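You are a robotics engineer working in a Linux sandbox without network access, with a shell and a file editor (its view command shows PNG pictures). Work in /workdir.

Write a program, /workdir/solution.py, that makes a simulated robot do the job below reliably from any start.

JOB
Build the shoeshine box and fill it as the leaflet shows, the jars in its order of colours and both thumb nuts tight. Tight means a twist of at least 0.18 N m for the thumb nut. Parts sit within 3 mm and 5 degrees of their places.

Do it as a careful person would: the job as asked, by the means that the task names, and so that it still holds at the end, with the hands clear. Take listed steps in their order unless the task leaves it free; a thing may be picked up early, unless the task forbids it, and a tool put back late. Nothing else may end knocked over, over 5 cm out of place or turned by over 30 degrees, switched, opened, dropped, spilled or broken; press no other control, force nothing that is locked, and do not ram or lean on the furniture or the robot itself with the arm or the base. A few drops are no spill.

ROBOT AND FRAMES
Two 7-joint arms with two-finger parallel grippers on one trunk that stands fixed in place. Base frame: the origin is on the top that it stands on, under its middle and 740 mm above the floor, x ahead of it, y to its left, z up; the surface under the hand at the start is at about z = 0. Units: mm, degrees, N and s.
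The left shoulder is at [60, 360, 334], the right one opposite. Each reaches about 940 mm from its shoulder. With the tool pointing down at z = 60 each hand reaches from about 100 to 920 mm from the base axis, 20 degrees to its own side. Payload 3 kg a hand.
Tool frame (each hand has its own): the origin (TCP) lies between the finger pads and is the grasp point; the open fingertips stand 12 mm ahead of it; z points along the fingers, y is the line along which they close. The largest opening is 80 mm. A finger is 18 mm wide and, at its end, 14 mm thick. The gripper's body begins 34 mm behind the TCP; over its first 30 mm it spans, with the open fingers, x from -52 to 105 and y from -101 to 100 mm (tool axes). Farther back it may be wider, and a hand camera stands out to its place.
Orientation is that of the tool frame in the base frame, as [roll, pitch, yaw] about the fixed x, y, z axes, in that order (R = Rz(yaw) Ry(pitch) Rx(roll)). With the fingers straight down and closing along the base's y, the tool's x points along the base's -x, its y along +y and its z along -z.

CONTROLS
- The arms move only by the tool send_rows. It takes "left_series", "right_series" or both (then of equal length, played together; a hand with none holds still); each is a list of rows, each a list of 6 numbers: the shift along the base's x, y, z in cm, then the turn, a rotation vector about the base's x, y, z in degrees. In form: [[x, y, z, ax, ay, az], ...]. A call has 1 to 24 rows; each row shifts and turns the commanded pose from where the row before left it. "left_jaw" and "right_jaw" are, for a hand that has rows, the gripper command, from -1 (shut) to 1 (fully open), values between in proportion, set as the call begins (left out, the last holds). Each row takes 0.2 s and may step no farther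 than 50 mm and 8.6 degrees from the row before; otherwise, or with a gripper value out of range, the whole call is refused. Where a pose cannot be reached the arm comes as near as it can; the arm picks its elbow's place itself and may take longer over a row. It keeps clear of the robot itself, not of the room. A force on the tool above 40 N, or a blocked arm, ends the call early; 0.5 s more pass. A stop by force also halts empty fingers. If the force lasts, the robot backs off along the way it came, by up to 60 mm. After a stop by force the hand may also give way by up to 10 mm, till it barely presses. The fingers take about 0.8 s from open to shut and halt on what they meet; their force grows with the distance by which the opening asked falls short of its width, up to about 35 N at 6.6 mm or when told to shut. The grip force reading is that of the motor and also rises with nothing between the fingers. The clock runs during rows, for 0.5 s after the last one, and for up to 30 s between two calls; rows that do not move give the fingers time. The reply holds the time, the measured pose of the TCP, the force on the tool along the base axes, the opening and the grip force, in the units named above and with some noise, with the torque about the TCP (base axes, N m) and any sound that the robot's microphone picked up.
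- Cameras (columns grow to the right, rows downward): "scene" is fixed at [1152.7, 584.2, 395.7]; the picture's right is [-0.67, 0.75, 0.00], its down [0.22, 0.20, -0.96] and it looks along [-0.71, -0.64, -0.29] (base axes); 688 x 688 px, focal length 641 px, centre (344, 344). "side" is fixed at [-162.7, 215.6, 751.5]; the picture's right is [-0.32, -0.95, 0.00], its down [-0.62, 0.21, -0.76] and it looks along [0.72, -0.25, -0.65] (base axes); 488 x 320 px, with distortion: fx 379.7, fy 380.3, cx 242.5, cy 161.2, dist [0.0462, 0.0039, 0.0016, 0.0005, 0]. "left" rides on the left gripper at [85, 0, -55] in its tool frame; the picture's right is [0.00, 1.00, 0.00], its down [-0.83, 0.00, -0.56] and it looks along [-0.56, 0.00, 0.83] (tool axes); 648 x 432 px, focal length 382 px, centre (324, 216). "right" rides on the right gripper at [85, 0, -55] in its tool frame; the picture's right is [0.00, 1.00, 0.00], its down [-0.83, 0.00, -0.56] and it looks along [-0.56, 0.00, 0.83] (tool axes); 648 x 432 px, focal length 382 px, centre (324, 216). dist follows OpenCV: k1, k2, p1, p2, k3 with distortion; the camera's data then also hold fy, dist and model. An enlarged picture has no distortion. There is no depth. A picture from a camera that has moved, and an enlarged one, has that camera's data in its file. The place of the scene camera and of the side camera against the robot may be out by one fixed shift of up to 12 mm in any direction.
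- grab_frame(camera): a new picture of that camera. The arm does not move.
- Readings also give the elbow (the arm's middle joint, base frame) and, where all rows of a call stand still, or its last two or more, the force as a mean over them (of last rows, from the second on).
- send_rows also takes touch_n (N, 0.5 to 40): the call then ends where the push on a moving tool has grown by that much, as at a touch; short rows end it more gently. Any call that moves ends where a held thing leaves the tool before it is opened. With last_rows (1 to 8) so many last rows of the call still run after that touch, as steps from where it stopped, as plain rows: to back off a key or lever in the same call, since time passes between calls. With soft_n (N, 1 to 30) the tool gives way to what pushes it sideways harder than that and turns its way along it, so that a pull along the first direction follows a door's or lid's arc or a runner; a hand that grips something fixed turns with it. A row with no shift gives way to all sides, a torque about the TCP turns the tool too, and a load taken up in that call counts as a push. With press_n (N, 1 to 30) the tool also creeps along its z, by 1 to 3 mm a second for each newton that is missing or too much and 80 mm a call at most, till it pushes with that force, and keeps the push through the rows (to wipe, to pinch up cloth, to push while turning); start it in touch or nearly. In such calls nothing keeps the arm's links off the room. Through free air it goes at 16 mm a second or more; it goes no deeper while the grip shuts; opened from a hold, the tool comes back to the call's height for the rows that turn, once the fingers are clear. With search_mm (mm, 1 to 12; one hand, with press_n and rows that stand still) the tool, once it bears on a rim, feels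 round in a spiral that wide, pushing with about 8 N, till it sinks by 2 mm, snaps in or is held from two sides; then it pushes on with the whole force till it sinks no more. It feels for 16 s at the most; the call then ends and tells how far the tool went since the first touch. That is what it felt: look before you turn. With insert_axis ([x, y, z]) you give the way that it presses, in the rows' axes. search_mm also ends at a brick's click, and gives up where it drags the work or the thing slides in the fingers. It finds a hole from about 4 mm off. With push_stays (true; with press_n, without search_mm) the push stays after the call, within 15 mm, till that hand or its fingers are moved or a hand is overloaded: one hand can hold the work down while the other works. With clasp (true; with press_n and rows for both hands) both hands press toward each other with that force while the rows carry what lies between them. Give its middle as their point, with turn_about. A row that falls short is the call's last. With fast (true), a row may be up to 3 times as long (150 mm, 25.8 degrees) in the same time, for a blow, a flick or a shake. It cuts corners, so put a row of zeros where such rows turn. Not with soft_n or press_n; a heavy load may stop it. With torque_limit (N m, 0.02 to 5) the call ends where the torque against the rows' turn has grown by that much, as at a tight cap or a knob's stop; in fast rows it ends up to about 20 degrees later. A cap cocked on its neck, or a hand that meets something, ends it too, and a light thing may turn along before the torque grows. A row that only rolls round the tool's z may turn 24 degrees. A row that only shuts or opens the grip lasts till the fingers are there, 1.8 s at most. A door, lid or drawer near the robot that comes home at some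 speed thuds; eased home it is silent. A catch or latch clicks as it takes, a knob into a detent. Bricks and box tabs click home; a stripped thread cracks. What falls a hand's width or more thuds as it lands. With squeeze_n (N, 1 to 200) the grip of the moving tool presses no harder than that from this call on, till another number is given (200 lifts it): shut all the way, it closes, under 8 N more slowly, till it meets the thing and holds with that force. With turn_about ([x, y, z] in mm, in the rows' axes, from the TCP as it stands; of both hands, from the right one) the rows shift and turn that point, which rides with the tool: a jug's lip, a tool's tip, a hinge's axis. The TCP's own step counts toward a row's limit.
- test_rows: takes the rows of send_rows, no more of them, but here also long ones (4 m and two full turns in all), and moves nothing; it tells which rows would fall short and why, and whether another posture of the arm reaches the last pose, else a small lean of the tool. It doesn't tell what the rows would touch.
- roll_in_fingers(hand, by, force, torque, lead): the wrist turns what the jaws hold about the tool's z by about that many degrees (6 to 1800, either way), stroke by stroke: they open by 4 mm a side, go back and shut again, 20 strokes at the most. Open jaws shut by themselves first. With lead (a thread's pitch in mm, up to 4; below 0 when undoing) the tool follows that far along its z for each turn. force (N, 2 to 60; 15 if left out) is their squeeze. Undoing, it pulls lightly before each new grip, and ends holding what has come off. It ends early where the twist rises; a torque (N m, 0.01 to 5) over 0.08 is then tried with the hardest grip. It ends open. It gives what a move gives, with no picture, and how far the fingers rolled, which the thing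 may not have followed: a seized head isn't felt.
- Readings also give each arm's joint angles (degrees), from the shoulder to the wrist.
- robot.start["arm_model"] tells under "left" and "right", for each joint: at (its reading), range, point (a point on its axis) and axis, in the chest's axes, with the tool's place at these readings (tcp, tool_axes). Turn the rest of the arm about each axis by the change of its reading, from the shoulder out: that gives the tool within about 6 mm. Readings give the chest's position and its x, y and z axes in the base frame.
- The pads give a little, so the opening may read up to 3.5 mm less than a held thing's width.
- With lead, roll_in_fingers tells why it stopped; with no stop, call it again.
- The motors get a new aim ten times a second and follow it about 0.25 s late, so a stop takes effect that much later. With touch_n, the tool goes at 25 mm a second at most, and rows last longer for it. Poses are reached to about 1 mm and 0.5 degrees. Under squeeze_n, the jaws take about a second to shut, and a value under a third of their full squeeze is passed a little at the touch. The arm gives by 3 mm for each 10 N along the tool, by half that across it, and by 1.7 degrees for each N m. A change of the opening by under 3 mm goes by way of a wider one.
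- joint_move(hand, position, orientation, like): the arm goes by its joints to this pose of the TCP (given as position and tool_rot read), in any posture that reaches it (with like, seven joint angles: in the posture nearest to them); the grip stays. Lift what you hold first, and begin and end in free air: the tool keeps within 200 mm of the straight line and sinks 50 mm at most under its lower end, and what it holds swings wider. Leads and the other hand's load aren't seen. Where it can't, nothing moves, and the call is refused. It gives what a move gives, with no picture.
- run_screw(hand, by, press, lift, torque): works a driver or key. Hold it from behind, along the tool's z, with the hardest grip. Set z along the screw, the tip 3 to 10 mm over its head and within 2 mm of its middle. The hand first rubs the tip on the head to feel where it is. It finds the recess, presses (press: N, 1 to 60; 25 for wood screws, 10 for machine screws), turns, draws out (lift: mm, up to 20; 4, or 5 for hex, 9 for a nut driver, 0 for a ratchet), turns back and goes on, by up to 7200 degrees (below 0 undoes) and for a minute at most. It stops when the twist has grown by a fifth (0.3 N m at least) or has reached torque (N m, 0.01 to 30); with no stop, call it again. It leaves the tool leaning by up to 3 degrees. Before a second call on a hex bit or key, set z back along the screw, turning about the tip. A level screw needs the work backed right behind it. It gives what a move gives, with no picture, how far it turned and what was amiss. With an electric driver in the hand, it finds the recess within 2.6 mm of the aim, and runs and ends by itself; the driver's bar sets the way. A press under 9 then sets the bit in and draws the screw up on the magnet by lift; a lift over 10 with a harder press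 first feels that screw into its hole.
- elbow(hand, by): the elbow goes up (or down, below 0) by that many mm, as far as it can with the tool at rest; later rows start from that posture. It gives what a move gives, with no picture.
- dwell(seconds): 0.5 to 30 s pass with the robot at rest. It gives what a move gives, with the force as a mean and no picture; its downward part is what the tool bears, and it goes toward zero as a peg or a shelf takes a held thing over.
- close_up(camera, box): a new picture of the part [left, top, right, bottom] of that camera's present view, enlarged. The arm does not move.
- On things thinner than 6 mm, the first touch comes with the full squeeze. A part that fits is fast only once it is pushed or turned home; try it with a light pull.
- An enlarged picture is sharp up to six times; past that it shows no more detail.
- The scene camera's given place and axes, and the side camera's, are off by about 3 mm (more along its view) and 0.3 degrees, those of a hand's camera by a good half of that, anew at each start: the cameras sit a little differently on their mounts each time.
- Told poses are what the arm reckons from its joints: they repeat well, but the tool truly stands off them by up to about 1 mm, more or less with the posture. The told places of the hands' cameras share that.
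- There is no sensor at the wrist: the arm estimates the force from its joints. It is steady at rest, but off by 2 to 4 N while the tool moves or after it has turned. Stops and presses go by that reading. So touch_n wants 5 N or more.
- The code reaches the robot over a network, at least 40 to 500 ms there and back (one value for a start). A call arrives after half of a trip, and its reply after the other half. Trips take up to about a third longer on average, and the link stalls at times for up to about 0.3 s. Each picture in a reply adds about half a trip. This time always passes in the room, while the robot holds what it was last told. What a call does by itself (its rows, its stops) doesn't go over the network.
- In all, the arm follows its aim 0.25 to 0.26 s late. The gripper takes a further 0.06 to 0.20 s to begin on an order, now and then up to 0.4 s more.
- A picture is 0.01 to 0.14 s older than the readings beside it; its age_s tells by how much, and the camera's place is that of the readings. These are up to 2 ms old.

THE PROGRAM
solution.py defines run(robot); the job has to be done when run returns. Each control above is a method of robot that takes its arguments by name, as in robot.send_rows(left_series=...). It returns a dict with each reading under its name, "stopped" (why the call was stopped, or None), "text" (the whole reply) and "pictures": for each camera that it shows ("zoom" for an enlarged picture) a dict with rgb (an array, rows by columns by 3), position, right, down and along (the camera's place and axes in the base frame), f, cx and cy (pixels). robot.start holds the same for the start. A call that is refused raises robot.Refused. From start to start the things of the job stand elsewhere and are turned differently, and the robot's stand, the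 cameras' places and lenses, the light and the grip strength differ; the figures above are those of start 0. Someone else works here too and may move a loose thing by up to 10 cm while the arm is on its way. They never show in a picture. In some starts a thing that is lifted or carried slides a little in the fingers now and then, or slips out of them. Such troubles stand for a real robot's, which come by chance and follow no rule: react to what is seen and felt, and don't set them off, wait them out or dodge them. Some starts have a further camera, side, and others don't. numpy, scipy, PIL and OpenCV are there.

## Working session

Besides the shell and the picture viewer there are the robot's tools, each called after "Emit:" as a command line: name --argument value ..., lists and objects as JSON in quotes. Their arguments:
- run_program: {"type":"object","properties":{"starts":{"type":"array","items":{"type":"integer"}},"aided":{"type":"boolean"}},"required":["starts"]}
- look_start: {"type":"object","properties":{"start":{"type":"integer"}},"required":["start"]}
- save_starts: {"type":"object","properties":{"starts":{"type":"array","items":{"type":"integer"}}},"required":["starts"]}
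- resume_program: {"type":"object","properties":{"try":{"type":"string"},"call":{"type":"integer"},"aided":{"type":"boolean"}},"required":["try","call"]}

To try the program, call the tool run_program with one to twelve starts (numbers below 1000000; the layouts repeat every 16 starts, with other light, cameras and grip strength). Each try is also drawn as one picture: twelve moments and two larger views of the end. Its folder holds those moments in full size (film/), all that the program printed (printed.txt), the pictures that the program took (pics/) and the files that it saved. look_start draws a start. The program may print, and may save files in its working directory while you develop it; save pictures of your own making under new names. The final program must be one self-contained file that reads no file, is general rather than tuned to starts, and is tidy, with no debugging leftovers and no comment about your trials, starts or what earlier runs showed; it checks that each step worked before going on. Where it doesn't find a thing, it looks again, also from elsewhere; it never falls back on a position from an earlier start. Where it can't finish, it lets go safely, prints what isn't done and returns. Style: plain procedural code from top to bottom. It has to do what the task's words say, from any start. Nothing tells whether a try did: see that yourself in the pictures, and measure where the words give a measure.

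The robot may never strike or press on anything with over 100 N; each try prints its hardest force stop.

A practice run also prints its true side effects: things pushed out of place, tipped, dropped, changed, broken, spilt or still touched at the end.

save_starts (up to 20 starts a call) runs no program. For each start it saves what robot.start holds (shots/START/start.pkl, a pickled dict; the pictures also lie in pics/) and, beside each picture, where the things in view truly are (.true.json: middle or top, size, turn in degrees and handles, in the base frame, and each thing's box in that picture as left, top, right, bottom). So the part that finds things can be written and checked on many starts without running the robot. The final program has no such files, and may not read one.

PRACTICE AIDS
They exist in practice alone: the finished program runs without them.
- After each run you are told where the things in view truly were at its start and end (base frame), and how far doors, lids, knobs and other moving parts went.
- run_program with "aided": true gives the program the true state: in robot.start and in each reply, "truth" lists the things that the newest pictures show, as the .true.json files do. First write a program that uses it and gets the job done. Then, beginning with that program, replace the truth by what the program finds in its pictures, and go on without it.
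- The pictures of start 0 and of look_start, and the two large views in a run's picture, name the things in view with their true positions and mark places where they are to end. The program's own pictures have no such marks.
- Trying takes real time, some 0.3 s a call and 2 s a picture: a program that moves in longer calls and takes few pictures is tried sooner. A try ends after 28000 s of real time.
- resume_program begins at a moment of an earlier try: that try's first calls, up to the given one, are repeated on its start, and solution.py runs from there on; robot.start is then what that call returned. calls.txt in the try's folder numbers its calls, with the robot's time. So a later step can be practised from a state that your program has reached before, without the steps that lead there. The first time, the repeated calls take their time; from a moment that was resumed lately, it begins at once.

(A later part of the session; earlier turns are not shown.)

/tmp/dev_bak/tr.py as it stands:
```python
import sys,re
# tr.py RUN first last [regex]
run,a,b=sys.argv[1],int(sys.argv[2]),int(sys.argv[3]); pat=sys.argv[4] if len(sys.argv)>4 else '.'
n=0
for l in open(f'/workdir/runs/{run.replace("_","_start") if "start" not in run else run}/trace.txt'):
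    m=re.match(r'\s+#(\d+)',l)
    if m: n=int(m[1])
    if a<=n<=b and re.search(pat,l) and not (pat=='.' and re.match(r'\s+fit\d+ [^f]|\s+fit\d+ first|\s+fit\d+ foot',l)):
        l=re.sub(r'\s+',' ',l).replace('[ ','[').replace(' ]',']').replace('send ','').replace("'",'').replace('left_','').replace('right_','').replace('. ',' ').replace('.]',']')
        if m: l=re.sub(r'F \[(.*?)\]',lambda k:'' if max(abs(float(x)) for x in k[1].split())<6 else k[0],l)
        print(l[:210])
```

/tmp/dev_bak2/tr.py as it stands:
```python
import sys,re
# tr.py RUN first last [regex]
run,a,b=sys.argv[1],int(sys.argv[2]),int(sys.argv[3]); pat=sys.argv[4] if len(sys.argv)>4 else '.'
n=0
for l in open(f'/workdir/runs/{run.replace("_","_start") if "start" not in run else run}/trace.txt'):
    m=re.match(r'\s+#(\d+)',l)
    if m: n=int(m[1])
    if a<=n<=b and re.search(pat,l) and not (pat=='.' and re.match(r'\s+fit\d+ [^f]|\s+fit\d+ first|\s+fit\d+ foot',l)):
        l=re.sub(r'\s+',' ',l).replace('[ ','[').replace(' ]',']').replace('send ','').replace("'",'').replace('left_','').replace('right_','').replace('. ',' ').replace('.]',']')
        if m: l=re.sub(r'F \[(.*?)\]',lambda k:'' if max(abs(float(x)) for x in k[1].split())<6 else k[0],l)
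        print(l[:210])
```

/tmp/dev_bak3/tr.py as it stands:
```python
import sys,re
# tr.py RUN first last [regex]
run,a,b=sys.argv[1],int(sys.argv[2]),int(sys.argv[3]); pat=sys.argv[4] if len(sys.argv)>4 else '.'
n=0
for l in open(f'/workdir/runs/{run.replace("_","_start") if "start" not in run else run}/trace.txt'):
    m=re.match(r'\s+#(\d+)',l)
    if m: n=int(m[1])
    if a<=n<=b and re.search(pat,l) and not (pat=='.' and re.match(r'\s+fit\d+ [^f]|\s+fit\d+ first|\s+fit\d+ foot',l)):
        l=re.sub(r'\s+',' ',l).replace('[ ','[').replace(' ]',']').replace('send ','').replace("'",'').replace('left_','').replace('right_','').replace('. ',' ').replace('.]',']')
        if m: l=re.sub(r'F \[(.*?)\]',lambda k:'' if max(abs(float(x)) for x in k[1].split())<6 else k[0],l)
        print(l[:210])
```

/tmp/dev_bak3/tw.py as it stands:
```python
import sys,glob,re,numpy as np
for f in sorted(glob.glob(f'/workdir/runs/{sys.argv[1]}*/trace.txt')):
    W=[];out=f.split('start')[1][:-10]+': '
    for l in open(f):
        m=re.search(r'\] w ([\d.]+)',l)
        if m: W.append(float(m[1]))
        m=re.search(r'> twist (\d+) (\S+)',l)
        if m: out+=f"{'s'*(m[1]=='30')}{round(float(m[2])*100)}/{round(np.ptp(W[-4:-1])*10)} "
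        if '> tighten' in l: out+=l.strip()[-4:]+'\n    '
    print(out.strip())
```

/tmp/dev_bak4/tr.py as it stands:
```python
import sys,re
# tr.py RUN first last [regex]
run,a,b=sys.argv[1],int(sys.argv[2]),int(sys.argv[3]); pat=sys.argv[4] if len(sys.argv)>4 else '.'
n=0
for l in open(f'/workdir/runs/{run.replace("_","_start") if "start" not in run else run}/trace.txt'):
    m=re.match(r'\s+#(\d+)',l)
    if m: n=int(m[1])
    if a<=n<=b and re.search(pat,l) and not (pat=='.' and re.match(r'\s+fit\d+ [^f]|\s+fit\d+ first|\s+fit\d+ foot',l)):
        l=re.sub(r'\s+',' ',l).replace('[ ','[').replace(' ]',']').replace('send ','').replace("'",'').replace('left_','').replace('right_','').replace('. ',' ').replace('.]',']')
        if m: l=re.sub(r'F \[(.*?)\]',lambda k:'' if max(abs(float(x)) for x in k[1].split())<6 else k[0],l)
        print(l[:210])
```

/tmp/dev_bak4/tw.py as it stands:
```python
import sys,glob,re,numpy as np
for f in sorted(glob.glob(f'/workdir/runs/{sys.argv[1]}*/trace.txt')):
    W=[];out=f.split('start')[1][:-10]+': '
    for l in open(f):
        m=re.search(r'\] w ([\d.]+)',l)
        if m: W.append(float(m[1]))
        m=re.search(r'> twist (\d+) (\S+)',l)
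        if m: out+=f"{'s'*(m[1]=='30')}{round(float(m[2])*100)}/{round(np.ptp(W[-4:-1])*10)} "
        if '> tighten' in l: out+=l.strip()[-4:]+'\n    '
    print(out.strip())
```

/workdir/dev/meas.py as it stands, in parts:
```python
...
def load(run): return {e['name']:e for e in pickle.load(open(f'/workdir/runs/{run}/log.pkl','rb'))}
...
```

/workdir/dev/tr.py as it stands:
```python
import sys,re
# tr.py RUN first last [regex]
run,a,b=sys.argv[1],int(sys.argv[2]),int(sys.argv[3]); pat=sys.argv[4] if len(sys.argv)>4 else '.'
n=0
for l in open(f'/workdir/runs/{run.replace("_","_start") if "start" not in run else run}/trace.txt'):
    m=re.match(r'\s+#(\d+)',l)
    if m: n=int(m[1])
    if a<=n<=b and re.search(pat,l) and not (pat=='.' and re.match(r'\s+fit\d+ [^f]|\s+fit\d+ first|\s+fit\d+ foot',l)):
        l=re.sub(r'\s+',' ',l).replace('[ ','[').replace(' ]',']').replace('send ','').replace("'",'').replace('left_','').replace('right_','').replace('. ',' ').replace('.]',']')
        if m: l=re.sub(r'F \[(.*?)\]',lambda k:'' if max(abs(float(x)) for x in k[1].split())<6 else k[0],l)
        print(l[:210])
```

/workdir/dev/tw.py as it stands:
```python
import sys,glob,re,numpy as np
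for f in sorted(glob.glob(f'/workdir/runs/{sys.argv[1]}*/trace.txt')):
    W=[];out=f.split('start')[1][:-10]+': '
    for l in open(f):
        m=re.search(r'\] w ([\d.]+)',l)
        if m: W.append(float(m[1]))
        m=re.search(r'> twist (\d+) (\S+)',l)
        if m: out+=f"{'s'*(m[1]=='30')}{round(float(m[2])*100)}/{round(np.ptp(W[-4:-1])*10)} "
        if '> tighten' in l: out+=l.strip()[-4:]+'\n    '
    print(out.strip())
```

Emit:
run_program --starts '[55,56,57,58,59,60]'

```text
start 55: the program ran to its end; ended at 1378 s after 747 calls; force stops 0; side effects: none; picture: runs/026_start55/film.png
truly, at the start (base frame, mm): shine box frame middle [500.0, -93.0, 81.0], turned 90.0 degrees; side panel middle [500.0, -403.0, 34.0], turned 90.0 degrees; end panel middle [412.0, -403.0, 70.0], turned 90.0 degrees; dauber middle [375.0, 267.0, 61.0], turned -87.0 degrees; side panel middle [456.0, -403.0, 34.0], turned 90.0 degrees; end panel middle [368.0, -403.0, 70.0], turned 90.0 degrees; dauber middle [372.0, 322.0, 61.0], turned -87.0 degrees; jar holder middle [630.0, 225.0, 17.0], turned 93.0 degrees; brush holder middle [544.0, 221.0, 17.0], turned 93.0 degrees; black shoe cream jar middle [461.0, 217.0, 33.0], turned -87.0 degrees; red shoe cream jar middle [456.0, 302.0, 33.0], turned -87.0 degrees; blue shoe cream jar middle [465.0, 132.0, 33.0], turned -87.0 degrees; buffing brush middle [381.0, 153.0, 29.0], turned 93.0 degrees; top bar middle [560.0, -403.0, 23.0], turned 90.0 degrees; footrest middle [637.0, -448.0, 28.0], turned 90.0 degrees; thumb nut middle [637.0, -341.0, 16.0], turned -90.0 degrees
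truly, at the end (base frame, mm): shine box frame middle [502.0, -93.0, 81.0], turned 89.0 degrees; side panel middle [577.0, -94.0, 39.0], turned 89.0 degrees; end panel middle [504.0, 36.0, 75.0], turned -1.0 degrees; dauber middle [465.0, -178.0, 66.0], turned 167.0 degrees; side panel middle [427.0, -91.0, 39.0], turned 89.0 degrees; end panel middle [500.0, -222.0, 75.0], turned -1.0 degrees; dauber middle [467.0, -8.0, 66.0], turned -133.0 degrees; jar holder middle [538.0, -94.0, 22.0], turned 89.0 degrees; brush holder middle [466.0, -92.0, 22.0], turned 89.0 degrees; black shoe cream jar middle [536.0, -161.0, 38.0], turned -101.0 degrees; red shoe cream jar middle [538.0, -93.0, 38.0], turned -42.0 degrees; blue shoe cream jar middle [540.0, -26.0, 38.0], turned -85.0 degrees; buffing brush middle [467.0, -92.0, 34.0], turned 89.0 degrees; top bar middle [501.0, -94.0, 142.0], turned 89.0 degrees; footrest middle [502.0, -93.0, 153.0], turned 89.0 degrees; thumb nut middle [500.0, -205.0, 155.0], turned -128.0 degrees
last: ['footrest'] #291 sway end; #440 sway fir; #447 sway fir; #595 sway sec; #737 sway foo

start 56: the program ran to its end; ended at 1540 s after 768 calls; force stops 0; side effects: pressed on wall right with the arm or base; picture: runs/026_start56/film.png
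truly, at the start (base frame, mm): shine box frame middle [492.0, -89.0, 81.0], turned 88.0 degrees; side panel middle [498.0, -452.0, 34.0], turned 89.0 degrees; end panel middle [410.0, -450.0, 70.0], turned 89.0 degrees; dauber middle [384.0, 275.0, 61.0], turned -91.0 degrees; side panel middle [454.0, -451.0, 34.0], turned 89.0 degrees; end panel middle [366.0, -449.0, 70.0], turned 89.0 degrees; dauber middle [385.0, 330.0, 61.0], turned -91.0 degrees; jar holder middle [635.0, 215.0, 17.0], turned 89.0 degrees; brush holder middle [549.0, 217.0, 17.0], turned 89.0 degrees; black shoe cream jar middle [466.0, 219.0, 33.0], turned -91.0 degrees; red shoe cream jar middle [467.0, 304.0, 33.0], turned -91.0 degrees; blue shoe cream jar middle [464.0, 134.0, 33.0], turned -91.0 degrees; buffing brush middle [381.0, 160.0, 29.0], turned 89.0 degrees; top bar middle [558.0, -453.0, 23.0], turned 89.0 degrees; footrest middle [634.0, -499.0, 28.0], turned 89.0 degrees; thumb nut middle [636.0, -392.0, 16.0], turned -91.0 degrees
truly, at the end (base frame, mm): shine box frame middle [495.0, -89.0, 81.0], turned 88.0 degrees; side panel middle [570.0, -93.0, 39.0], turned 88.0 degrees; end panel middle [500.0, 39.0, 75.0], turned -2.0 degrees; dauber middle [456.0, -173.0, 66.0], turned 162.0 degrees; side panel middle [420.0, -86.0, 39.0], turned 88.0 degrees; end panel middle [489.0, -218.0, 75.0], turned -2.0 degrees; dauber middle [461.0, -2.0, 66.0], turned -138.0 degrees; jar holder middle [530.0, -91.0, 22.0], turned 88.0 degrees; brush holder middle [458.0, -87.0, 22.0], turned 88.0 degrees; black shoe cream jar middle [527.0, -159.0, 38.0], turned -104.0 degrees; red shoe cream jar middle [531.0, -91.0, 38.0], turned -31.0 degrees; blue shoe cream jar middle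 [533.0, -23.0, 38.0], turned -89.0 degrees; buffing brush middle [459.0, -87.0, 34.0], turned 87.0 degrees; top bar middle [495.0, -90.0, 142.0], turned 87.0 degrees; footrest middle [495.0, -89.0, 153.0], turned 87.0 degrees; thumb nut middle [499.0, 23.0, 155.0], turned 178.0 degrees
last: ['footrest'] #295 sway end; #400 LOST; #400 put(top bar); #408 locate(top bar); #447 LOST; #447 put(first nut); #455 locate(first nut); first nut grip16; #758 sway foo

start 57: the program ran to its end; ended at 1288 s after 715 calls; force stops 0; side effects: none; picture: runs/026_start57/film.png
truly, at the start (base frame, mm): shine box frame middle [485.0, -92.0, 81.0], turned 90.0 degrees; side panel middle [499.0, -423.0, 34.0], turned 90.0 degrees; end panel middle [411.0, -423.0, 70.0], turned 90.0 degrees; dauber middle [385.0, 272.0, 61.0], turned -90.0 degrees; side panel middle [455.0, -423.0, 34.0], turned 90.0 degrees; end panel middle [367.0, -422.0, 70.0], turned 90.0 degrees; dauber middle [385.0, 327.0, 61.0], turned -90.0 degrees; jar holder middle [637.0, 217.0, 17.0], turned 90.0 degrees; brush holder middle [551.0, 217.0, 17.0], turned 90.0 degrees; black shoe cream jar middle [468.0, 217.0, 33.0], turned -90.0 degrees; red shoe cream jar middle [468.0, 302.0, 33.0], turned -90.0 degrees; blue shoe cream jar middle [468.0, 132.0, 33.0], turned -90.0 degrees; buffing brush middle [385.0, 157.0, 29.0], turned 90.0 degrees; top bar middle [559.0, -424.0, 23.0], turned 90.0 degrees; footrest middle [635.0, -469.0, 28.0], turned 90.0 degrees; thumb nut middle [636.0, -362.0, 16.0], turned -90.0 degrees
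truly, at the end (base frame, mm): shine box frame middle [486.0, -91.0, 81.0], turned 89.0 degrees; side panel middle [561.0, -92.0, 39.0], turned 90.0 degrees; end panel middle [487.0, 38.0, 75.0], turned 0.0 degrees; dauber middle [450.0, -5.0, 66.0], turned -135.0 degrees; side panel middle [411.0, -91.0, 39.0], turned 90.0 degrees; end panel middle [485.0, -220.0, 75.0], turned 0.0 degrees; dauber middle [450.0, -175.0, 66.0], turned 165.0 degrees; jar holder middle [521.0, -91.0, 22.0], turned 90.0 degrees; brush holder middle [450.0, -90.0, 22.0], turned 90.0 degrees; black shoe cream jar middle [521.0, -159.0, 38.0], turned -101.0 degrees; red shoe cream jar middle [521.0, -91.0, 38.0], turned -26.0 degrees; blue shoe cream jar middle [523.0, -23.0, 38.0], turned -73.0 degrees; buffing brush middle [450.0, -90.0, 34.0], turned 90.0 degrees; top bar middle [486.0, -90.0, 142.0], turned 90.0 degrees; footrest middle [486.0, -90.0, 153.0], turned 90.0 degrees; thumb nut middle [487.0, 21.0, 155.0], turned -151.0 degrees
last: ['footrest'] #77 sway jar; #436 sway fir

start 58: the program ran to its end; ended at 1475 s after 787 calls; force stops 0; side effects: none; picture: runs/026_start58/film.png
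truly, at the start (base frame, mm): shine box frame middle [489.0, -89.0, 81.0], turned 90.0 degrees; side panel middle [500.0, -403.0, 34.0], turned 90.0 degrees; end panel middle [412.0, -403.0, 70.0], turned 90.0 degrees; dauber middle [383.0, 270.0, 61.0], turned -92.0 degrees; side panel middle [456.0, -403.0, 34.0], turned 90.0 degrees; end panel middle [368.0, -403.0, 70.0], turned 90.0 degrees; dauber middle [385.0, 325.0, 61.0], turned -92.0 degrees; jar holder middle [633.0, 206.0, 17.0], turned 88.0 degrees; brush holder middle [547.0, 209.0, 17.0], turned 88.0 degrees; black shoe cream jar middle [464.0, 212.0, 33.0], turned -92.0 degrees; red shoe cream jar middle [467.0, 297.0, 33.0], turned -92.0 degrees; blue shoe cream jar middle [461.0, 127.0, 33.0], turned -92.0 degrees; buffing brush middle [379.0, 155.0, 29.0], turned 88.0 degrees; top bar middle [560.0, -403.0, 23.0], turned 90.0 degrees; footrest middle [637.0, -448.0, 28.0], turned 90.0 degrees; thumb nut middle [637.0, -341.0, 16.0], turned -90.0 degrees
truly, at the end (base frame, mm): shine box frame middle [491.0, -89.0, 81.0], turned 89.0 degrees; side panel middle [566.0, -89.0, 39.0], turned 89.0 degrees; end panel middle [494.0, 40.0, 75.0], turned -1.0 degrees; dauber middle [456.0, -3.0, 66.0], turned -137.0 degrees; side panel middle [416.0, -86.0, 39.0], turned 89.0 degrees; end panel middle [488.0, -218.0, 75.0], turned -1.0 degrees; dauber middle [454.0, -172.0, 66.0], turned 162.0 degrees; jar holder middle [527.0, -89.0, 22.0], turned 89.0 degrees; brush holder middle [455.0, -88.0, 22.0], turned 89.0 degrees; black shoe cream jar middle [525.0, -157.0, 38.0], turned -106.0 degrees; red shoe cream jar middle [528.0, -89.0, 38.0], turned -31.0 degrees; blue shoe cream jar middle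 [529.0, -21.0, 38.0], turned -91.0 degrees; buffing brush middle [456.0, -87.0, 34.0], turned 89.0 degrees; top bar middle [491.0, -89.0, 142.0], turned 89.0 degrees; footrest middle [492.0, -88.0, 153.0], turned 88.0 degrees; thumb nut middle [489.0, -201.0, 155.0], turned -128.0 degrees
last: ['footrest'] brush grip12; #215 sway bru; #224 sway bru; #342 sway end; #376 sway sid; #388 sway sid; #424 sway sid; #436 sway sid; #473 sway top; #476 sway top; #777 sway foo

start 59: the program ran to its end; ended at 1212 s after 708 calls; force stops 0; side effects: none; picture: runs/026_start59/film.png
truly, at the start (base frame, mm): shine box frame middle [482.0, -84.0, 81.0], turned 89.0 degrees; side panel middle [500.0, -403.0, 34.0], turned 90.0 degrees; end panel middle [412.0, -403.0, 70.0], turned 90.0 degrees; dauber middle [377.0, 272.0, 61.0], turned -90.0 degrees; side panel middle [456.0, -403.0, 34.0], turned 90.0 degrees; end panel middle [368.0, -403.0, 70.0], turned 90.0 degrees; dauber middle [378.0, 327.0, 61.0], turned -90.0 degrees; jar holder middle [629.0, 215.0, 17.0], turned 90.0 degrees; brush holder middle [543.0, 216.0, 17.0], turned 90.0 degrees; black shoe cream jar middle [460.0, 216.0, 33.0], turned -90.0 degrees; red shoe cream jar middle [461.0, 301.0, 33.0], turned -90.0 degrees; blue shoe cream jar middle [459.0, 131.0, 33.0], turned -90.0 degrees; buffing brush middle [377.0, 157.0, 29.0], turned 90.0 degrees; top bar middle [560.0, -403.0, 23.0], turned 90.0 degrees; footrest middle [637.0, -448.0, 28.0], turned 90.0 degrees; thumb nut middle [637.0, -341.0, 16.0], turned -90.0 degrees
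truly, at the end (base frame, mm): shine box frame middle [484.0, -84.0, 81.0], turned 88.0 degrees; side panel middle [558.0, -87.0, 39.0], turned 88.0 degrees; end panel middle [488.0, 45.0, 75.0], turned -2.0 degrees; dauber middle [452.0, 2.0, 66.0], turned -138.0 degrees; side panel middle [409.0, -82.0, 39.0], turned 88.0 degrees; end panel middle [479.0, -213.0, 75.0], turned -2.0 degrees; dauber middle [444.0, -168.0, 66.0], turned 162.0 degrees; jar holder middle [520.0, -86.0, 22.0], turned 88.0 degrees; brush holder middle [448.0, -83.0, 22.0], turned 88.0 degrees; black shoe cream jar middle [517.0, -154.0, 38.0], turned -106.0 degrees; red shoe cream jar middle [521.0, -86.0, 38.0], turned -30.0 degrees; blue shoe cream jar middle [523.0, -18.0, 38.0], turned -60.0 degrees; buffing brush middle [448.0, -83.0, 34.0], turned 87.0 degrees; top bar middle [484.0, -83.0, 142.0], turned 88.0 degrees; footrest middle [484.0, -83.0, 153.0], turned 88.0 degrees; thumb nut middle [479.0, -196.0, 155.0], turned -126.0 degrees
last: ['footrest'] #405 sway top

start 60: the program ran to its end; ended at 1305 s after 755 calls; force stops 0; side effects: none; picture: runs/026_start60/film.png
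truly, at the start (base frame, mm): shine box frame middle [500.0, -93.0, 81.0], turned 90.0 degrees; side panel middle [500.0, -403.0, 34.0], turned 90.0 degrees; end panel middle [412.0, -403.0, 70.0], turned 90.0 degrees; dauber middle [384.0, 263.0, 61.0], turned -86.0 degrees; side panel middle [456.0, -403.0, 34.0], turned 90.0 degrees; end panel middle [368.0, -403.0, 70.0], turned 90.0 degrees; dauber middle [379.0, 318.0, 61.0], turned -86.0 degrees; jar holder middle [639.0, 226.0, 17.0], turned 94.0 degrees; brush holder middle [553.0, 220.0, 17.0], turned 94.0 degrees; black shoe cream jar middle [470.0, 214.0, 33.0], turned -86.0 degrees; red shoe cream jar middle [464.0, 299.0, 33.0], turned -86.0 degrees; blue shoe cream jar middle [477.0, 129.0, 33.0], turned -86.0 degrees; buffing brush middle [392.0, 148.0, 29.0], turned 94.0 degrees; top bar middle [560.0, -403.0, 23.0], turned 90.0 degrees; footrest middle [637.0, -448.0, 28.0], turned 90.0 degrees; thumb nut middle [637.0, -341.0, 16.0], turned -90.0 degrees
truly, at the end (base frame, mm): shine box frame middle [502.0, -94.0, 81.0], turned 89.0 degrees; side panel middle [577.0, -96.0, 39.0], turned 89.0 degrees; end panel middle [503.0, 34.0, 75.0], turned -1.0 degrees; dauber middle [467.0, -9.0, 66.0], turned -132.0 degrees; side panel middle [427.0, -94.0, 39.0], turned 89.0 degrees; end panel middle [501.0, -223.0, 75.0], turned -1.0 degrees; dauber middle [465.0, -179.0, 66.0], turned 168.0 degrees; jar holder middle [538.0, -95.0, 22.0], turned 89.0 degrees; brush holder middle [466.0, -93.0, 22.0], turned 89.0 degrees; black shoe cream jar middle [537.0, -163.0, 38.0], turned -99.0 degrees; red shoe cream jar middle [539.0, -96.0, 38.0], turned -39.0 degrees; blue shoe cream jar middle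 [539.0, -27.0, 38.0], turned -84.0 degrees; buffing brush middle [465.0, -94.0, 34.0], turned 89.0 degrees; top bar middle [502.0, -95.0, 142.0], turned 90.0 degrees; footrest middle [502.0, -94.0, 153.0], turned 90.0 degrees; thumb nut middle [501.0, -206.0, 155.0], turned -111.0 degrees
last: ['footrest'] #93 LOST; #93 put(brush holder); #101 locate(brush holder); #328 slid second end panel; #418 slid top bar
```

```bash
cd /workdir/dev; grep -n "leant" ../runs/026_start56/trace.txt | sed 's/  */ /g' | cut -c1-260; python3 tr.py 026_56 438 485 | grep -v "fit[0-9]" | cut -c1-110; python3 tw.py 026
```

```text
1016: #744 1488s send r6 [ 493.8 -106.3 180.7] [-179.8 0.1 -92.7] F [ 0.7 0. -2.7] w 36.3 E-400 the right upper arm leant on something, up to 6 N
1041: #760 1518s send r6 {'touch_n': 10} [ 493.2 -107.7 164.2] [-179.9 1. -93.1] F [-0.4 -0.7 -0.7] w 36.3 E-405 the right upper arm leant on something, up to 4 N stopped in row 6 (right hand) touch
1057: #768 1540s send r18 [ 448.8 -388.8 378.5] [ 179.9 0.1 -123.8] F [-0.8 0.7 0.2] w 52.4 E-581 the right forearm leant on something, up to 193 N hardest press of base, trunk or arm so far: 192 N stops so far: 1 stopped in row 18 (right hand): the arm was bl
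 #438 847s r11 {jaw: -0.05} [601 -377.3 203] [180 -0.1 -113.3]  w 37.8 E-325 
 #440 849s r2 [636 -393.1 203] [-180 0.2 -113.8]  w 37.8 E-315 
 #441 852s r9 [636.8 -393 68.9] [-179.9 0.2 -113.8]  w 37.8 E-292 
 best265 first nut on None L=0.75 d[0.1 -0.5 0.4 0 0 4.3] at [636 -393 9] lean 0 
 #443 856s r13 {touch_n: 10} [636.5 -392 24.2] [-180 -0.3 -109.1]  w 37.8 E-293 
 best266 first nut on None L=0.76 d[0.2 -0.1 0.1 -0 0 2.2] at [636 -393 9] lean 0 
 #445 858s r2 {jaw: -1.0} [636.5 -392 24.3] [-180 -0.3 -109.1]  w 25.7 E-293 
 #446 860s r6 [636.4 -391.8 53.8] [-180 -0.3 -109.1]  w 25.7 E-295 
 > take(right,first nut)=True 
 #447 864s r19 [543.3 -110.2 196] [-180 0.1 -108.1]  w 0.0 E-275 heard: thud stopped in row 16 (right hand): t
 > put(right,first nut)=False 
 #449 867s r5 [543.7 -111.8 316] [-180 0.1 -108.1]  w 0.0 E-321 
 #450 870s r13 {jaw: 1.0} [627.2 -149.5 315.4] [170.7 -41.8 -174.1]  w 80.0 E-253 
 #453 872s r1 [627.6 -149.2 326.4] [170.5 -41.8 -173.9]  w 80.0 E-255 
 #454 874s r6 {jaw: 1.0} [536.8 -70.9 326.8] [-172.3 -26 175.8]  w 80.0 E-229 
 best267 first nut on None L=0.83 d[91.4 114.9 -179.3 -0.2 -0.1 146.8] at [590 -249 2] lean 0 
 > locate(first nut)=True 
 > plan right grip 16 in 1.8s 
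 #457 882s r16 {jaw: -0.05} [550.1 -258.4 326.9] [-179.8 25.1 -81.3]  w 37.8 E-401 
 #459 884s r5 [590 -252.5 326.9] [179.9 25 -81.4]  w 37.8 E-351 
 #460 888s r16 [589.8 -252.2 63.3] [180 24.9 -81.4]  w 37.8 E-231 
 best268 first nut on None L=0.79 d[0.1 0.2 -1.4 -0 0.2 2.9] at [590 -249 1] lean 0 
 #462 893s r14 {touch_n: 10} [591.1 -252.1 16.7] [179.8 24.9 -78.6]  w 37.8 E-224 
 best269 first nut on None L=0.66 d[0.1 0.2 -0.3 0 -0 -0.2] at [590 -249 0] lean 0 
 #464 895s r2 {jaw: -1.0} [591 -252 16.8] [179.8 24.9 -78.6]  w 25.4 E-224 
 #465 897s r6 [590.9 -251.8 46.6] [179.8 24.9 -78.6]  w 25.4 E-228 
 > take(right,first nut)=True 
 #466 901s r16 [498.7 20 196.8] [-179.6 25.6 -106.8]  w 25.4 E-230 
 best272 first nut on right L=0.70 d[-0.6 -0.1 -0.7 0.1 0.2 -0.2] at [500 24 180] lean 1 
 > measure(right,first nut)=0.7 
 #469 906s r5 [499.3 20.3 183.9] [179.6 24.7 -107.7]  w 25.4 E-220 
 best276 first nut on right L=0.70 d[-0.5 -0.3 -0.1 0.1 0.1 0.6] at [500 24 167] lean 0 
 > measure(right,first nut)=0.71 
 #472 911s r1 [498.2 19.3 180] [-179.8 25.1 -107.8]  w 25.4 E-218 
 #473 912s r1 [498.7 20.3 180.6] [179.6 24.8 -108.2]  w 25.4 E-218 
 #474 914s r7 {touch_n: 10} [498.3 20.2 170.4] [179.7 24.8 -108.1]  w 25.4 E-212 
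 best280 first nut on right L=0.84 d[0.1 0.2 -0.1 0.5 0 -0.3] at [499 24 154] lean 1 
 > measure(right,first nut)=0.82 
 > put(right,first nut)=True 
 #477 919s r2 {jaw: -0.05} [498.2 20.3 169.5] [179.7 24.8 -108.1]  w 37.5 E-211 
 #478 921s r6 [498.5 20.5 214.6] [179.7 24.8 -108.1]  w 37.5 E-240 
 #479 923s r5 [455.8 34.3 215.3] [179.7 24.8 -108.1]  w 37.5 E-258 
 best284 first nut on frame L=0.65 d[-0 -0 0.8 -0.1 -0 -0.4] at [499 23 154] lean 0 
 > measure(right,first nut)=0.65 
 > inspect(right,first nut)=(True, True)[0.1 -0.1 -1.4 -0.1 0.1 149.2] 
 #482 929s r14 {jaw: -0.1} [499.5 24.2 214.6] [-179.9 0.1 -18.4]  w 35.6 E-215 
 #483 931s r4 [498.4 23.2 190.3] [-179.8 0.1 -18.1]  w 35.6 E-205 
 #484 933s r7 [499.2 23.2 170.1] [179.7 -0.1 -18.5]  w 35.6 E-194 
 #485 934s r2 {jaw: -1.0} [499.2 23.6 170.3] [179.8 -0.1 -18.5]  w 25.7 E-194 
55: 0/0 0/0 0/0 0/0 0/0 0/0 0/0 0/0 0/0 0/0 0/0 0/0 0/0 0/0 30/6 s17/6 s18/8 s29/6 True
    0/0 0/0 0/0 0/0 0/0 0/0 0/0 0/0 0/0 0/0 0/0 0/0 0/0 0/0 36/6 s30/6 s35/6 True
56: 0/0 0/0 0/0 0/0 0/0 0/0 0/0 0/0 -2/3 s0/0 0/0 0/0 0/0 0/0 0/0 23/3 s23/3 s37/3 True
    0/0 0/0 0/0 0/0 0/0 0/0 0/0 0/0 0/0 0/0 0/0 0/0 0/0 0/0 25/7 s31/7 s24/7 True
57: 0/0 0/0 0/0 0/0 0/0 0/0 0/0 0/0 0/0 0/0 0/0 0/0 0/0 0/0 34/5 s27/5 s24/5 True
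    0/0 0/0 0/0 0/0 0/0 0/0 0/0 0/0 0/0 0/0 0/0 0/0 0/0 0/0 44/5 s35/5 s39/5 True
58: 0/0 0/0 0/0 0/0 0/0 0/0 0/0 0/0 0/0 0/0 0/0 0/0 0/0 0/0 62/4 s43/7 s49/4 True
    0/0 0/0 0/0 0/0 0/0 0/0 0/0 0/0 0/0 0/0 0/0 0/0 0/0 0/0 58/7 s49/7 s37/7 True
59: 0/0 0/0 0/0 0/0 0/0 0/0 0/0 0/0 0/0 0/0 0/0 0/0 0/0 0/0 54/8 s24/8 s41/5 True
    0/0 0/0 0/0 0/0 0/0 0/0 0/0 0/0 0/0 0/0 0/0 0/0 0/0 0/0 34/6 s20/6 s37/6 True
60: 0/0 0/0 0/0 0/0 0/0 0/0 0/0 0/0 0/0 0/0 0/0 0/0 0/0 0/0 16/4 s19/6 s20/8 s26/8 s17/4 s16/4 s6/4 s29/4 True
    0/0 0/0 0/0 0/0 0/0 0/0 0/0 0/0 0/0 0/0 0/0 0/0 0/0 0/0 24/6 s16/6 s29/6 True
```

View /workdir/runs/026_start56/film.png

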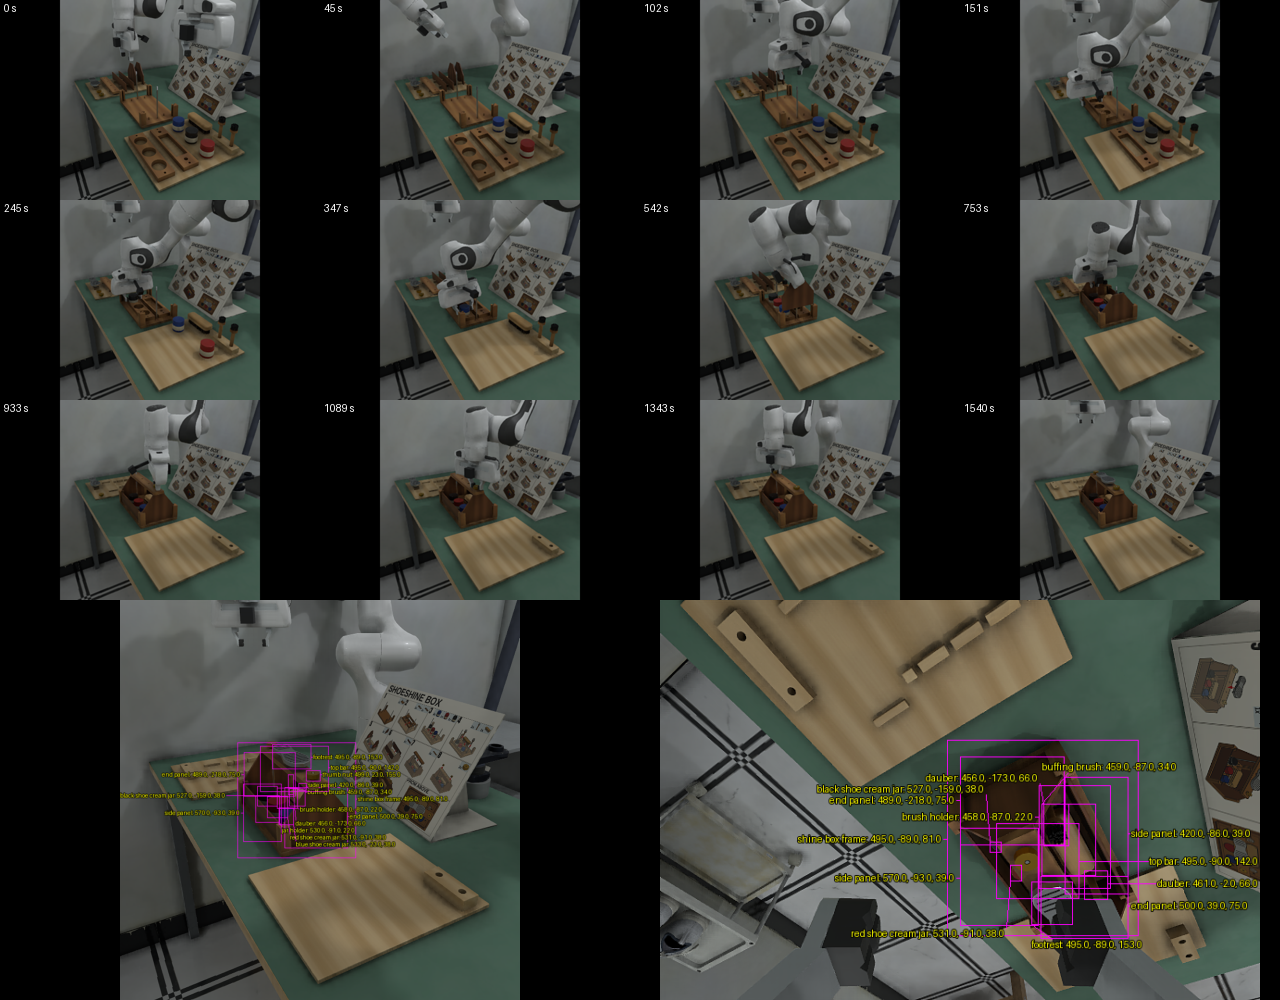

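```bash
cd /workdir/dev; python3 tr.py 026_56 372 437 '#|==' | cut -c1-100 | sed 's/{.*}//; s/ w [0-9.]*//' | awk 'NR%2' | head -24; python3 tr.py 026_56 480 768 '#|==' | sed 's/{.*}//; s/ w [0-9.]*//' | cut -c1-80 | awk 'NR%18==1 || /==/ || /#7[3-4]|#76[4-8]/'; echo; for f in ../runs/02[46]*/trace.txt ../runs/017*/trace.txt; do tail -3 $f | grep -o "E-[0-9]*" | tail -1; done | tr '\n' ' '; grep -l leant ../runs/*/trace.txt; python3 - <<'EOF'
import pickle
s=pickle.load(open('/workdir/shots/0/start.pkl','rb')); print(s.keys()); print(s['arm_model']['right'])
EOF
```

```text
 #372 723s r17 [567.1 -147.8 190.5] [-179.9 -20.2 -92.2]  E-265 
 #378 737s r1 [568.2 -146.7 111.4] [-179.7 -19.9 -92.3]  E-240 
 #380 740s r7  [567.5 -147.6 99.5] [-179.5 -19.6 -92.5]  E-238 
 #384 750s r2  [567.6 -147.3 74] [-179.6 -19.6 -92.5]  E-226 
 #386 753s r5 [522.9 -145.7 118] [-179.5 -19.6 -92.5]  E-251 
 #390 758s r5 [522.6 -145.8 201.6] [-179.5 -19.6 -92.5]  E-284 
 #393 764s r5 [558.7 -433 200.6] [-179.7 -20 -91.5]  E-355 
 #396 771s r13  [558.5 -432.8 26.4] [179.7 -19.8 -90.9]  E-308 
 #399 775s r6 [557.9 -432.5 56] [179.7 -19.8 -90.9]  E-314 
 #402 780s r5 [554.6 -415.4 316.2] [180 -19.7 -91.3]  E-380 
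 #406 786s r1 [639.2 -458.5 326.7] [170.6 -41.8 -174]  E-359 
 #410 795s r14  [516.9 -431.7 327] [-179.8 -19.7 -91.2]  E-423 
 #413 801s r15 [557.4 -431.9 71.6] [179.9 -20.2 -91.3]  E-293 
 #417 808s r2  [558 -431.1 26.7] [-179.9 -19.7 -91.3]  E-284 
 #419 815s r18 [494.7 -67.7 205] [-179.7 -19.9 -92.3]  E-247 
 #425 825s r1 [495.4 -68.1 172.9] [-179.5 -19.3 -92.3]  E-235 
 #427 828s r7  [495.5 -68.5 160.4] [-179.8 -19.7 -92.8]  E-228 
 #431 836s r2  [496 -68.4 145.7] [-179.8 -19.7 -92.7]  E-222 
 #433 840s r5 [450.2 -66.3 188] [-179.6 -19.7 -92.7]  E-261 
 #437 844s r1 [450.3 -66.6 203.1] [-179.6 -19.6 -92.7]  E-268 
 #482 929s r14  [499.5 24.2 214.6] [-179.9 0.1 -18.4]  E-215 
 #500 968s r3 [499.1 23.4 169.5] [179.9 0.4 -168.3]  E-136 
 #518 1008s r3 [499.1 23.7 167.5] [-179.6 -0.3 -168]  E-131 
 #536 1051s r3 [499 23.5 165.6] [180 0.4 -168.2]  E-133 
 #554 1090s r3 [498.7 23.5 165.7] [-180 -0.2 -168.1]  E-134 
 #572 1133s r3 [498.4 23.1 163.7] [179.9 -0.3 -168.4]  E-134 
 #590 1169s r3 [498.5 23.7 164] [-180 0.3 -47.8]  E-184 
== second nut after call 596 
 #619 1219s r5 [447.5 -184.1 213] [179.7 0 -108.9]  E-421 
 #639 1262s r3 [489.2 -201.2 168.8] [-180 0.6 -157.1]  E-345 
 #657 1302s r3 [490.1 -200.4 166.7] [-179.3 -0.4 -157.1]  E-349 
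 #675 1344s r3 [489.7 -199.7 167] [-179.4 -0.2 -157.4]  E-356 
 #693 1386s r3 [489.4 -200.5 165.1] [180 0 -157.2]  E-360 
 #711 1426s r3 [490.4 -200.5 163.5] [179.9 0.3 -157]  E-363 
== footrest after call 730 
 #732 1462s r10  [593.6 -517.5 208.8] [179.6 -0.2 -91.2]  E-541 
 #734 1465s r5 [634.8 -518.3 208.5] [-179.8 0.1 -90.7]  E-551 
 #735 1468s r9 [633.4 -517.4 84] [-179.8 0.2 -91.1]  E-578 
 #737 1472s r13  [633.7 -517.4 39.1] [179.9 -0.3 -91.1]  E-581 
 #739 1475s r2  [633.6 -517.6 39] [179.9 -0.3 -91.1]  E-581 
 #740 1477s r6 [634.2 -517 69.1] [179.9 -0.4 -91.1]  E-578 
 #741 1482s r19 [493.1 -105.5 209.7] [-179.8 0.1 -92.2]  E-400 
 #744 1488s r6 [493.8 -106.3 180.7] [-179.8 0.1 -92.7]  E-400 the right upper ar
 #747 1493s r1 [493.5 -106.8 176.2] [-180 0.7 -92.7]  E-403 
 #748 1495s r8  [493.8 -107.8 172.3] [-180 0.7 -92.7]  E-403 stopped in row 4 (r
 #760 1518s r6  [493.2 -107.7 164.2] [-179.9 1 -93.1]  E-405 the right upper arm
 #764 1526s r6 [493.2 -107.3 209.3] [-179.9 1 -93.1]  E-408 
 #765 1528s r5 [448.6 -104.5 209.4] [-180 1.2 -92.7]  E-419 
 #768 1540s r18 [448.8 -388.8 378.5] [179.9 0.1 -123.8]  E-581 the right forearm

E-368 E-361 E-381 E-367 E-365 E-355 E-356 E-581 E-365 E-363 E-365 E-357 E-370 E-378 E-375 E-375 E-369 E-357 ../runs/014_start20/trace.txt
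../runs/025_start1/trace.txt
../runs/025_start2/trace.txt
../runs/025_start3/trace.txt
../runs/025_start4/trace.txt
../runs/026_start56/trace.txt
dict_keys(['stopped', 'text', 'time_s', 'left_position', 'left_tool_rot', 'left_ft_force', 'left_moment', 'left_gripper_width', 'left_finger_force', 'left_joint angles', 'left_elbow', 'right_position', 'right_tool_rot', 'right_ft_force', 'right_moment', 'right_gripper_width', 'right_finger_force', 'right_joint angles', 'right_elbow', 'chest position', 'chest axes', 'pictures', 'arm_model'])
{'at': [15.27, 0.71, 4.63, 126.78, -0.08, 52.51, 19.94], 'range': [[-164.0, 164.0], [-99.0, 99.0], [-164.0, 164.0], [6.0, 174.0], [-164.0, 164.0], [-33.0, 179.0], [-209.0, 119.0]], 'point': [[60.0, -360.0, 0.0], [60.0, -360.0, 0.0], [63.8, -359.0, 316.0], [141.4, -330.9, 315.0], [475.0, -209.9, 146.7], [475.0, -209.9, 146.7], [557.7, -179.9, 39.7]], 'axis': [[0.0, 0.0, 1.0], [-0.2634, 0.9647, 0.0], [0.012, 0.0033, 0.9999], [-0.3404, 0.9403, 0.001], [0.7459, 0.2707, -0.6086], [-0.3413, 0.94, -0.0002], [0.0001, -0.0001, -1.0]], 'slides': [False, False, False, False, False, False, False], 'tcp': [557.8, -179.9, -60.3], 'tool_axes': [[-1.0, -0.0003, -0.0001], [-0.0003, 1.0, -0.0001], [0.0001, -0.0001, -1.0]]}
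```

```bash
cd /workdir/dev; python3 tr.py 026_56 590 622 '#|==' | sed 's/{.*}//; s/ w [0-9.]*//' | cut -c1-80; for f in ../runs/014_start20 ../runs/025_start[123]; do grep leant $f/trace.txt | head -2 | sed 's/  */ /g' | cut -c1-190; done; head -c 600 ../runs/026_start56/calls.txt
cat > ../solution.py <<'EOF'
import numpy as np
def run(robot):
    def show(t,r): print(t,r['right_position'],r['right_tool_rot'],r['right_joint angles'],r['right_elbow'],r['stopped'],[l for l in r['text'].split('\n') if not l.startswith(('left_','right_','chest','taken'))])
    r=robot.start; show('start',r)
    for by in (60,200):
        try: r=robot.elbow(hand='right',by=by); show('elbow',r)
        except robot.Refused as e: print('refused',e)
    r=robot.send_rows(right_series=[[0,0,3,0,0,0]]*4); show('up',r)
    try: r=robot.joint_move(hand='right',position=r['right_position'],orientation=r['right_tool_rot'],like=[25,10,0,120,0,55,-60]); show('joint',r)
    except robot.Refused as e: print('refused',e)
    print(robot.test_rows(right_series=[[0,-30,3,0,0,0]])['text'])
EOF
```

```text
 #590 1169s r3 [498.5 23.7 164] [-180 0.3 -47.8]  E-184 
 #591 1170s r2  [498.5 23.7 163.9] [180 0.3 -48.4]  E-184 
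 #592 1172s r2  [498.5 23.7 163.9] [180 0.3 -48.4]  E-184 
 #593 1174s r6 [498.6 23.5 208.9] [180 0.3 -48.4]  E-209 
 #594 1176s r5 [464.6 -6.7 209] [-179.9 0.3 -48.4]  E-249 
== second nut after call 596 
 #598 1182s r11  [601.2 -324.2 209.2] [179.8 0.1 -115]  E-270 
 #600 1184s r2 [637 -340.6 208.4] [179.8 -0.6 -114.8]  E-255 
 #601 1186s r9 [637.7 -340.9 69.3] [-179.5 0.2 -114.7]  E-226 
 #603 1191s r14  [638.2 -339.4 23.3] [179.9 0.2 -108.7]  E-225 
 #605 1193s r2  [638.2 -339.4 23.5] [-180 0.2 -108.7]  E-225 
 #606 1195s r6 [638.3 -339.3 53.4] [-180 0.2 -108.7]  E-228 
 #607 1198s r14 [489.1 -200.3 195.6] [-179.9 0.1 -107.3]  E-367 
 #610 1203s r5 [489.7 -198.9 181.8] [179.5 -0.3 -108.8]  E-339 
 #613 1208s r1 [490.2 -199.5 178] [179.9 0 -109]  E-333 
 #614 1210s r7  [490 -199.2 168.2] [179.9 -0.1 -109]  E-315 
 #617 1215s r2  [490 -199.2 168.2] [-179.8 -0.2 -108.9]  E-315 
 #618 1217s r6 [491 -199 212.8] [179.7 -0.1 -108.9]  E-382 
 #619 1219s r5 [447.5 -184.1 213] [179.7 0 -108.9]  E-421 
 #622 1225s r14  [489.7 -199.6 212.8] [179.9 0 -17.2]  E-460 
 #455 824s send r15 {'right_jaw': -0.4} [ 418.9 -434.2 327.7] [177.1 -20.3 -91.7] F [-0.3 2.1 0.2] w 24.0 the right forearm leant on something, up to 159 N hardest press of base, trunk or ar
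 #1571 3472s send r16 {'right_jaw': 0.45} [ 565. -432.9 219.9] [ 169.9 -15.8 -123.7] F [-0.9 -1.3 -0.4] w 57.5 E-589 the right forearm leant on something, up to 102 N hardest press of base, 
 #1573 3475s send r10 [ 571.9 -438.8 222. ] [ 167.9 -11.7 -109.9] F [-0.2 -0.2 0. ] w 57.5 E-587 the right forearm leant on something, up to 103 N hardest press of base, trunk or arm so far:
 #719 1582s send r17 [ 440.7 -435.3 379.9] [ 179.3 -5.3 -138.6] F [ 1. -3.1 0.2] w 79.5 E-578 the right forearm leant on something, up to 249 N hardest press of base, trunk or arm so far: 24
 #969 2451s send r9 {'right_jaw': -0.4} [ 422.4 -451.9 380.2] [-178.8 -15.4 -105. ] F [-1.1 -1.4 -0.7] w 24.1 E-581 the right forearm leant on something, up to 142 N hardest press of base, t
 #1714 4444s send r19 {'right_jaw': 1.0} [ 498.2 -415.2 190.6] [134.4 7.7 128.1] F [-1.9 -0.8 -0.1] w 80.0 E-577 the right forearm leant on something, up to 1045 N hardest press of base, tru
 #1717 4447s send r6 [ 496.2 -417.8 229.9] [135.8 8.8 128.5] F [-2.2 -1.4 0.4] w 80.0 E-592 the right forearm leant on something, up to 371 N hardest press of base, trunk or arm so far: 1043
1 3.9 s send_rows
2 4.3 s test_rows
3 5.3 s send_rows
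4 7.8 s send_rows
5 8.1 s grab_frame
6 8.6 s test_rows
7 9.7 s send_rows
8 11.7 s send_rows
9 12.1 s grab_frame
10 12.6 s close_up
11 13.1 s close_up
12 23.4 s test_rows
13 26.5 s send_rows
14 27.5 s send_rows
15 27.9 s grab_frame
16 28.4 s test_rows
17 29.5 s send_rows
18 31.5 s send_rows
19 31.9 s grab_frame
20 39.8 s send_rows
21 40.1 s test_rows
22 43.0 s send_rows
23 44.6 s send_rows
24 44.9 s grab_frame
25 45.4 s test_rows
26 46.5 s send_rows
27 48.5 s send_rows
28 48.9 s grab_frame
29 49.5 s close_up
30 50.0 s close_up
31 53.5 s test
```

Emit:
resume_program --try "runs/026_start56" --call 619

```text
start 56: the program ran to its end; ended at 1226 s after 5 calls; force stops 0; side effects: none; picture: runs/027_start56/film.png
truly, at the start (base frame, mm): shine box frame middle [492.0, -89.0, 81.0], turned 88.0 degrees; side panel middle [498.0, -452.0, 34.0], turned 89.0 degrees; end panel middle [410.0, -450.0, 70.0], turned 89.0 degrees; dauber middle [384.0, 275.0, 61.0], turned -91.0 degrees; side panel middle [454.0, -451.0, 34.0], turned 89.0 degrees; end panel middle [366.0, -449.0, 70.0], turned 89.0 degrees; dauber middle [385.0, 330.0, 61.0], turned -91.0 degrees; jar holder middle [635.0, 215.0, 17.0], turned 89.0 degrees; brush holder middle [549.0, 217.0, 17.0], turned 89.0 degrees; black shoe cream jar middle [466.0, 219.0, 33.0], turned -91.0 degrees; red shoe cream jar middle [467.0, 304.0, 33.0], turned -91.0 degrees; blue shoe cream jar middle [464.0, 134.0, 33.0], turned -91.0 degrees; buffing brush middle [381.0, 160.0, 29.0], turned 89.0 degrees; top bar middle [558.0, -453.0, 23.0], turned 89.0 degrees; footrest middle [634.0, -499.0, 28.0], turned 89.0 degrees; thumb nut middle [636.0, -392.0, 16.0], turned -91.0 degrees
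truly, at the end (base frame, mm): shine box frame middle [494.0, -89.0, 81.0], turned 88.0 degrees; side panel middle [569.0, -92.0, 39.0], turned 88.0 degrees; end panel middle [500.0, 40.0, 75.0], turned -2.0 degrees; dauber middle [455.0, -172.0, 66.0], turned 162.0 degrees; side panel middle [420.0, -85.0, 39.0], turned 88.0 degrees; end panel middle [489.0, -218.0, 75.0], turned -2.0 degrees; dauber middle [461.0, -2.0, 66.0], turned -138.0 degrees; jar holder middle [530.0, -91.0, 22.0], turned 88.0 degrees; brush holder middle [458.0, -87.0, 22.0], turned 88.0 degrees; black shoe cream jar middle [527.0, -159.0, 38.0], turned -104.0 degrees; red shoe cream jar middle [530.0, -91.0, 38.0], turned -31.0 degrees; blue shoe cream jar middle [533.0, -23.0, 38.0], turned -89.0 degrees; buffing brush middle [459.0, -87.0, 34.0], turned 87.0 degrees; top bar middle [494.0, -90.0, 142.0], turned 87.0 degrees; footrest middle [634.0, -499.0, 28.0], turned 89.0 degrees; thumb nut middle [499.0, 23.0, 155.0], turned 178.0 degrees
start [447.5, -184.0, 213.1] [179.7, 0.0, -108.9] [79.0, -17.1, -56.1, 148.8, -20.7, 43.0, -31.6] [118.0, -421.1, 650.0] None ['time_s: 1219.2', "right joints allow a turn about the tool's z of: [160.0, -210.0]"]
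elbow [447.7, -184.1, 213.1] [179.7, -0.1, -108.8] [68.7, -13.8, -45.5, 149.1, -14.5, 41.8, -36.2] [108.1, -399.0, 655.0] None ['time_s: 1220.6', 'right hand out of reach, approached as far as the arm can: row 1']
elbow [447.8, -184.1, 213.2] [179.7, -0.1, -108.8] [68.7, -13.8, -45.5, 149.1, -14.5, 41.8, -36.1] [108.1, -399.0, 655.0] None ['time_s: 1221.8', 'right hand out of reach, approached as far as the arm can: row 1']
up [448.1, -184.5, 333.0] [179.7, 0.0, -108.9] [64.1, -26.3, -36.8, 140.0, -17.1, 62.9, -32.8] [69.0, -455.0, 647.1] None ['time_s: 1223.4', "right joints allow a turn about the tool's z of: [160.0, -210.0]"]
joint [448.5, -184.3, 332.7] [179.7, -0.1, -108.7] [24.7, -20.8, -0.4, 140.5, 0.0, 60.6, -46.9] [28.2, -375.1, 659.0] None ['time_s: 1225.5']
every row is in reach
```

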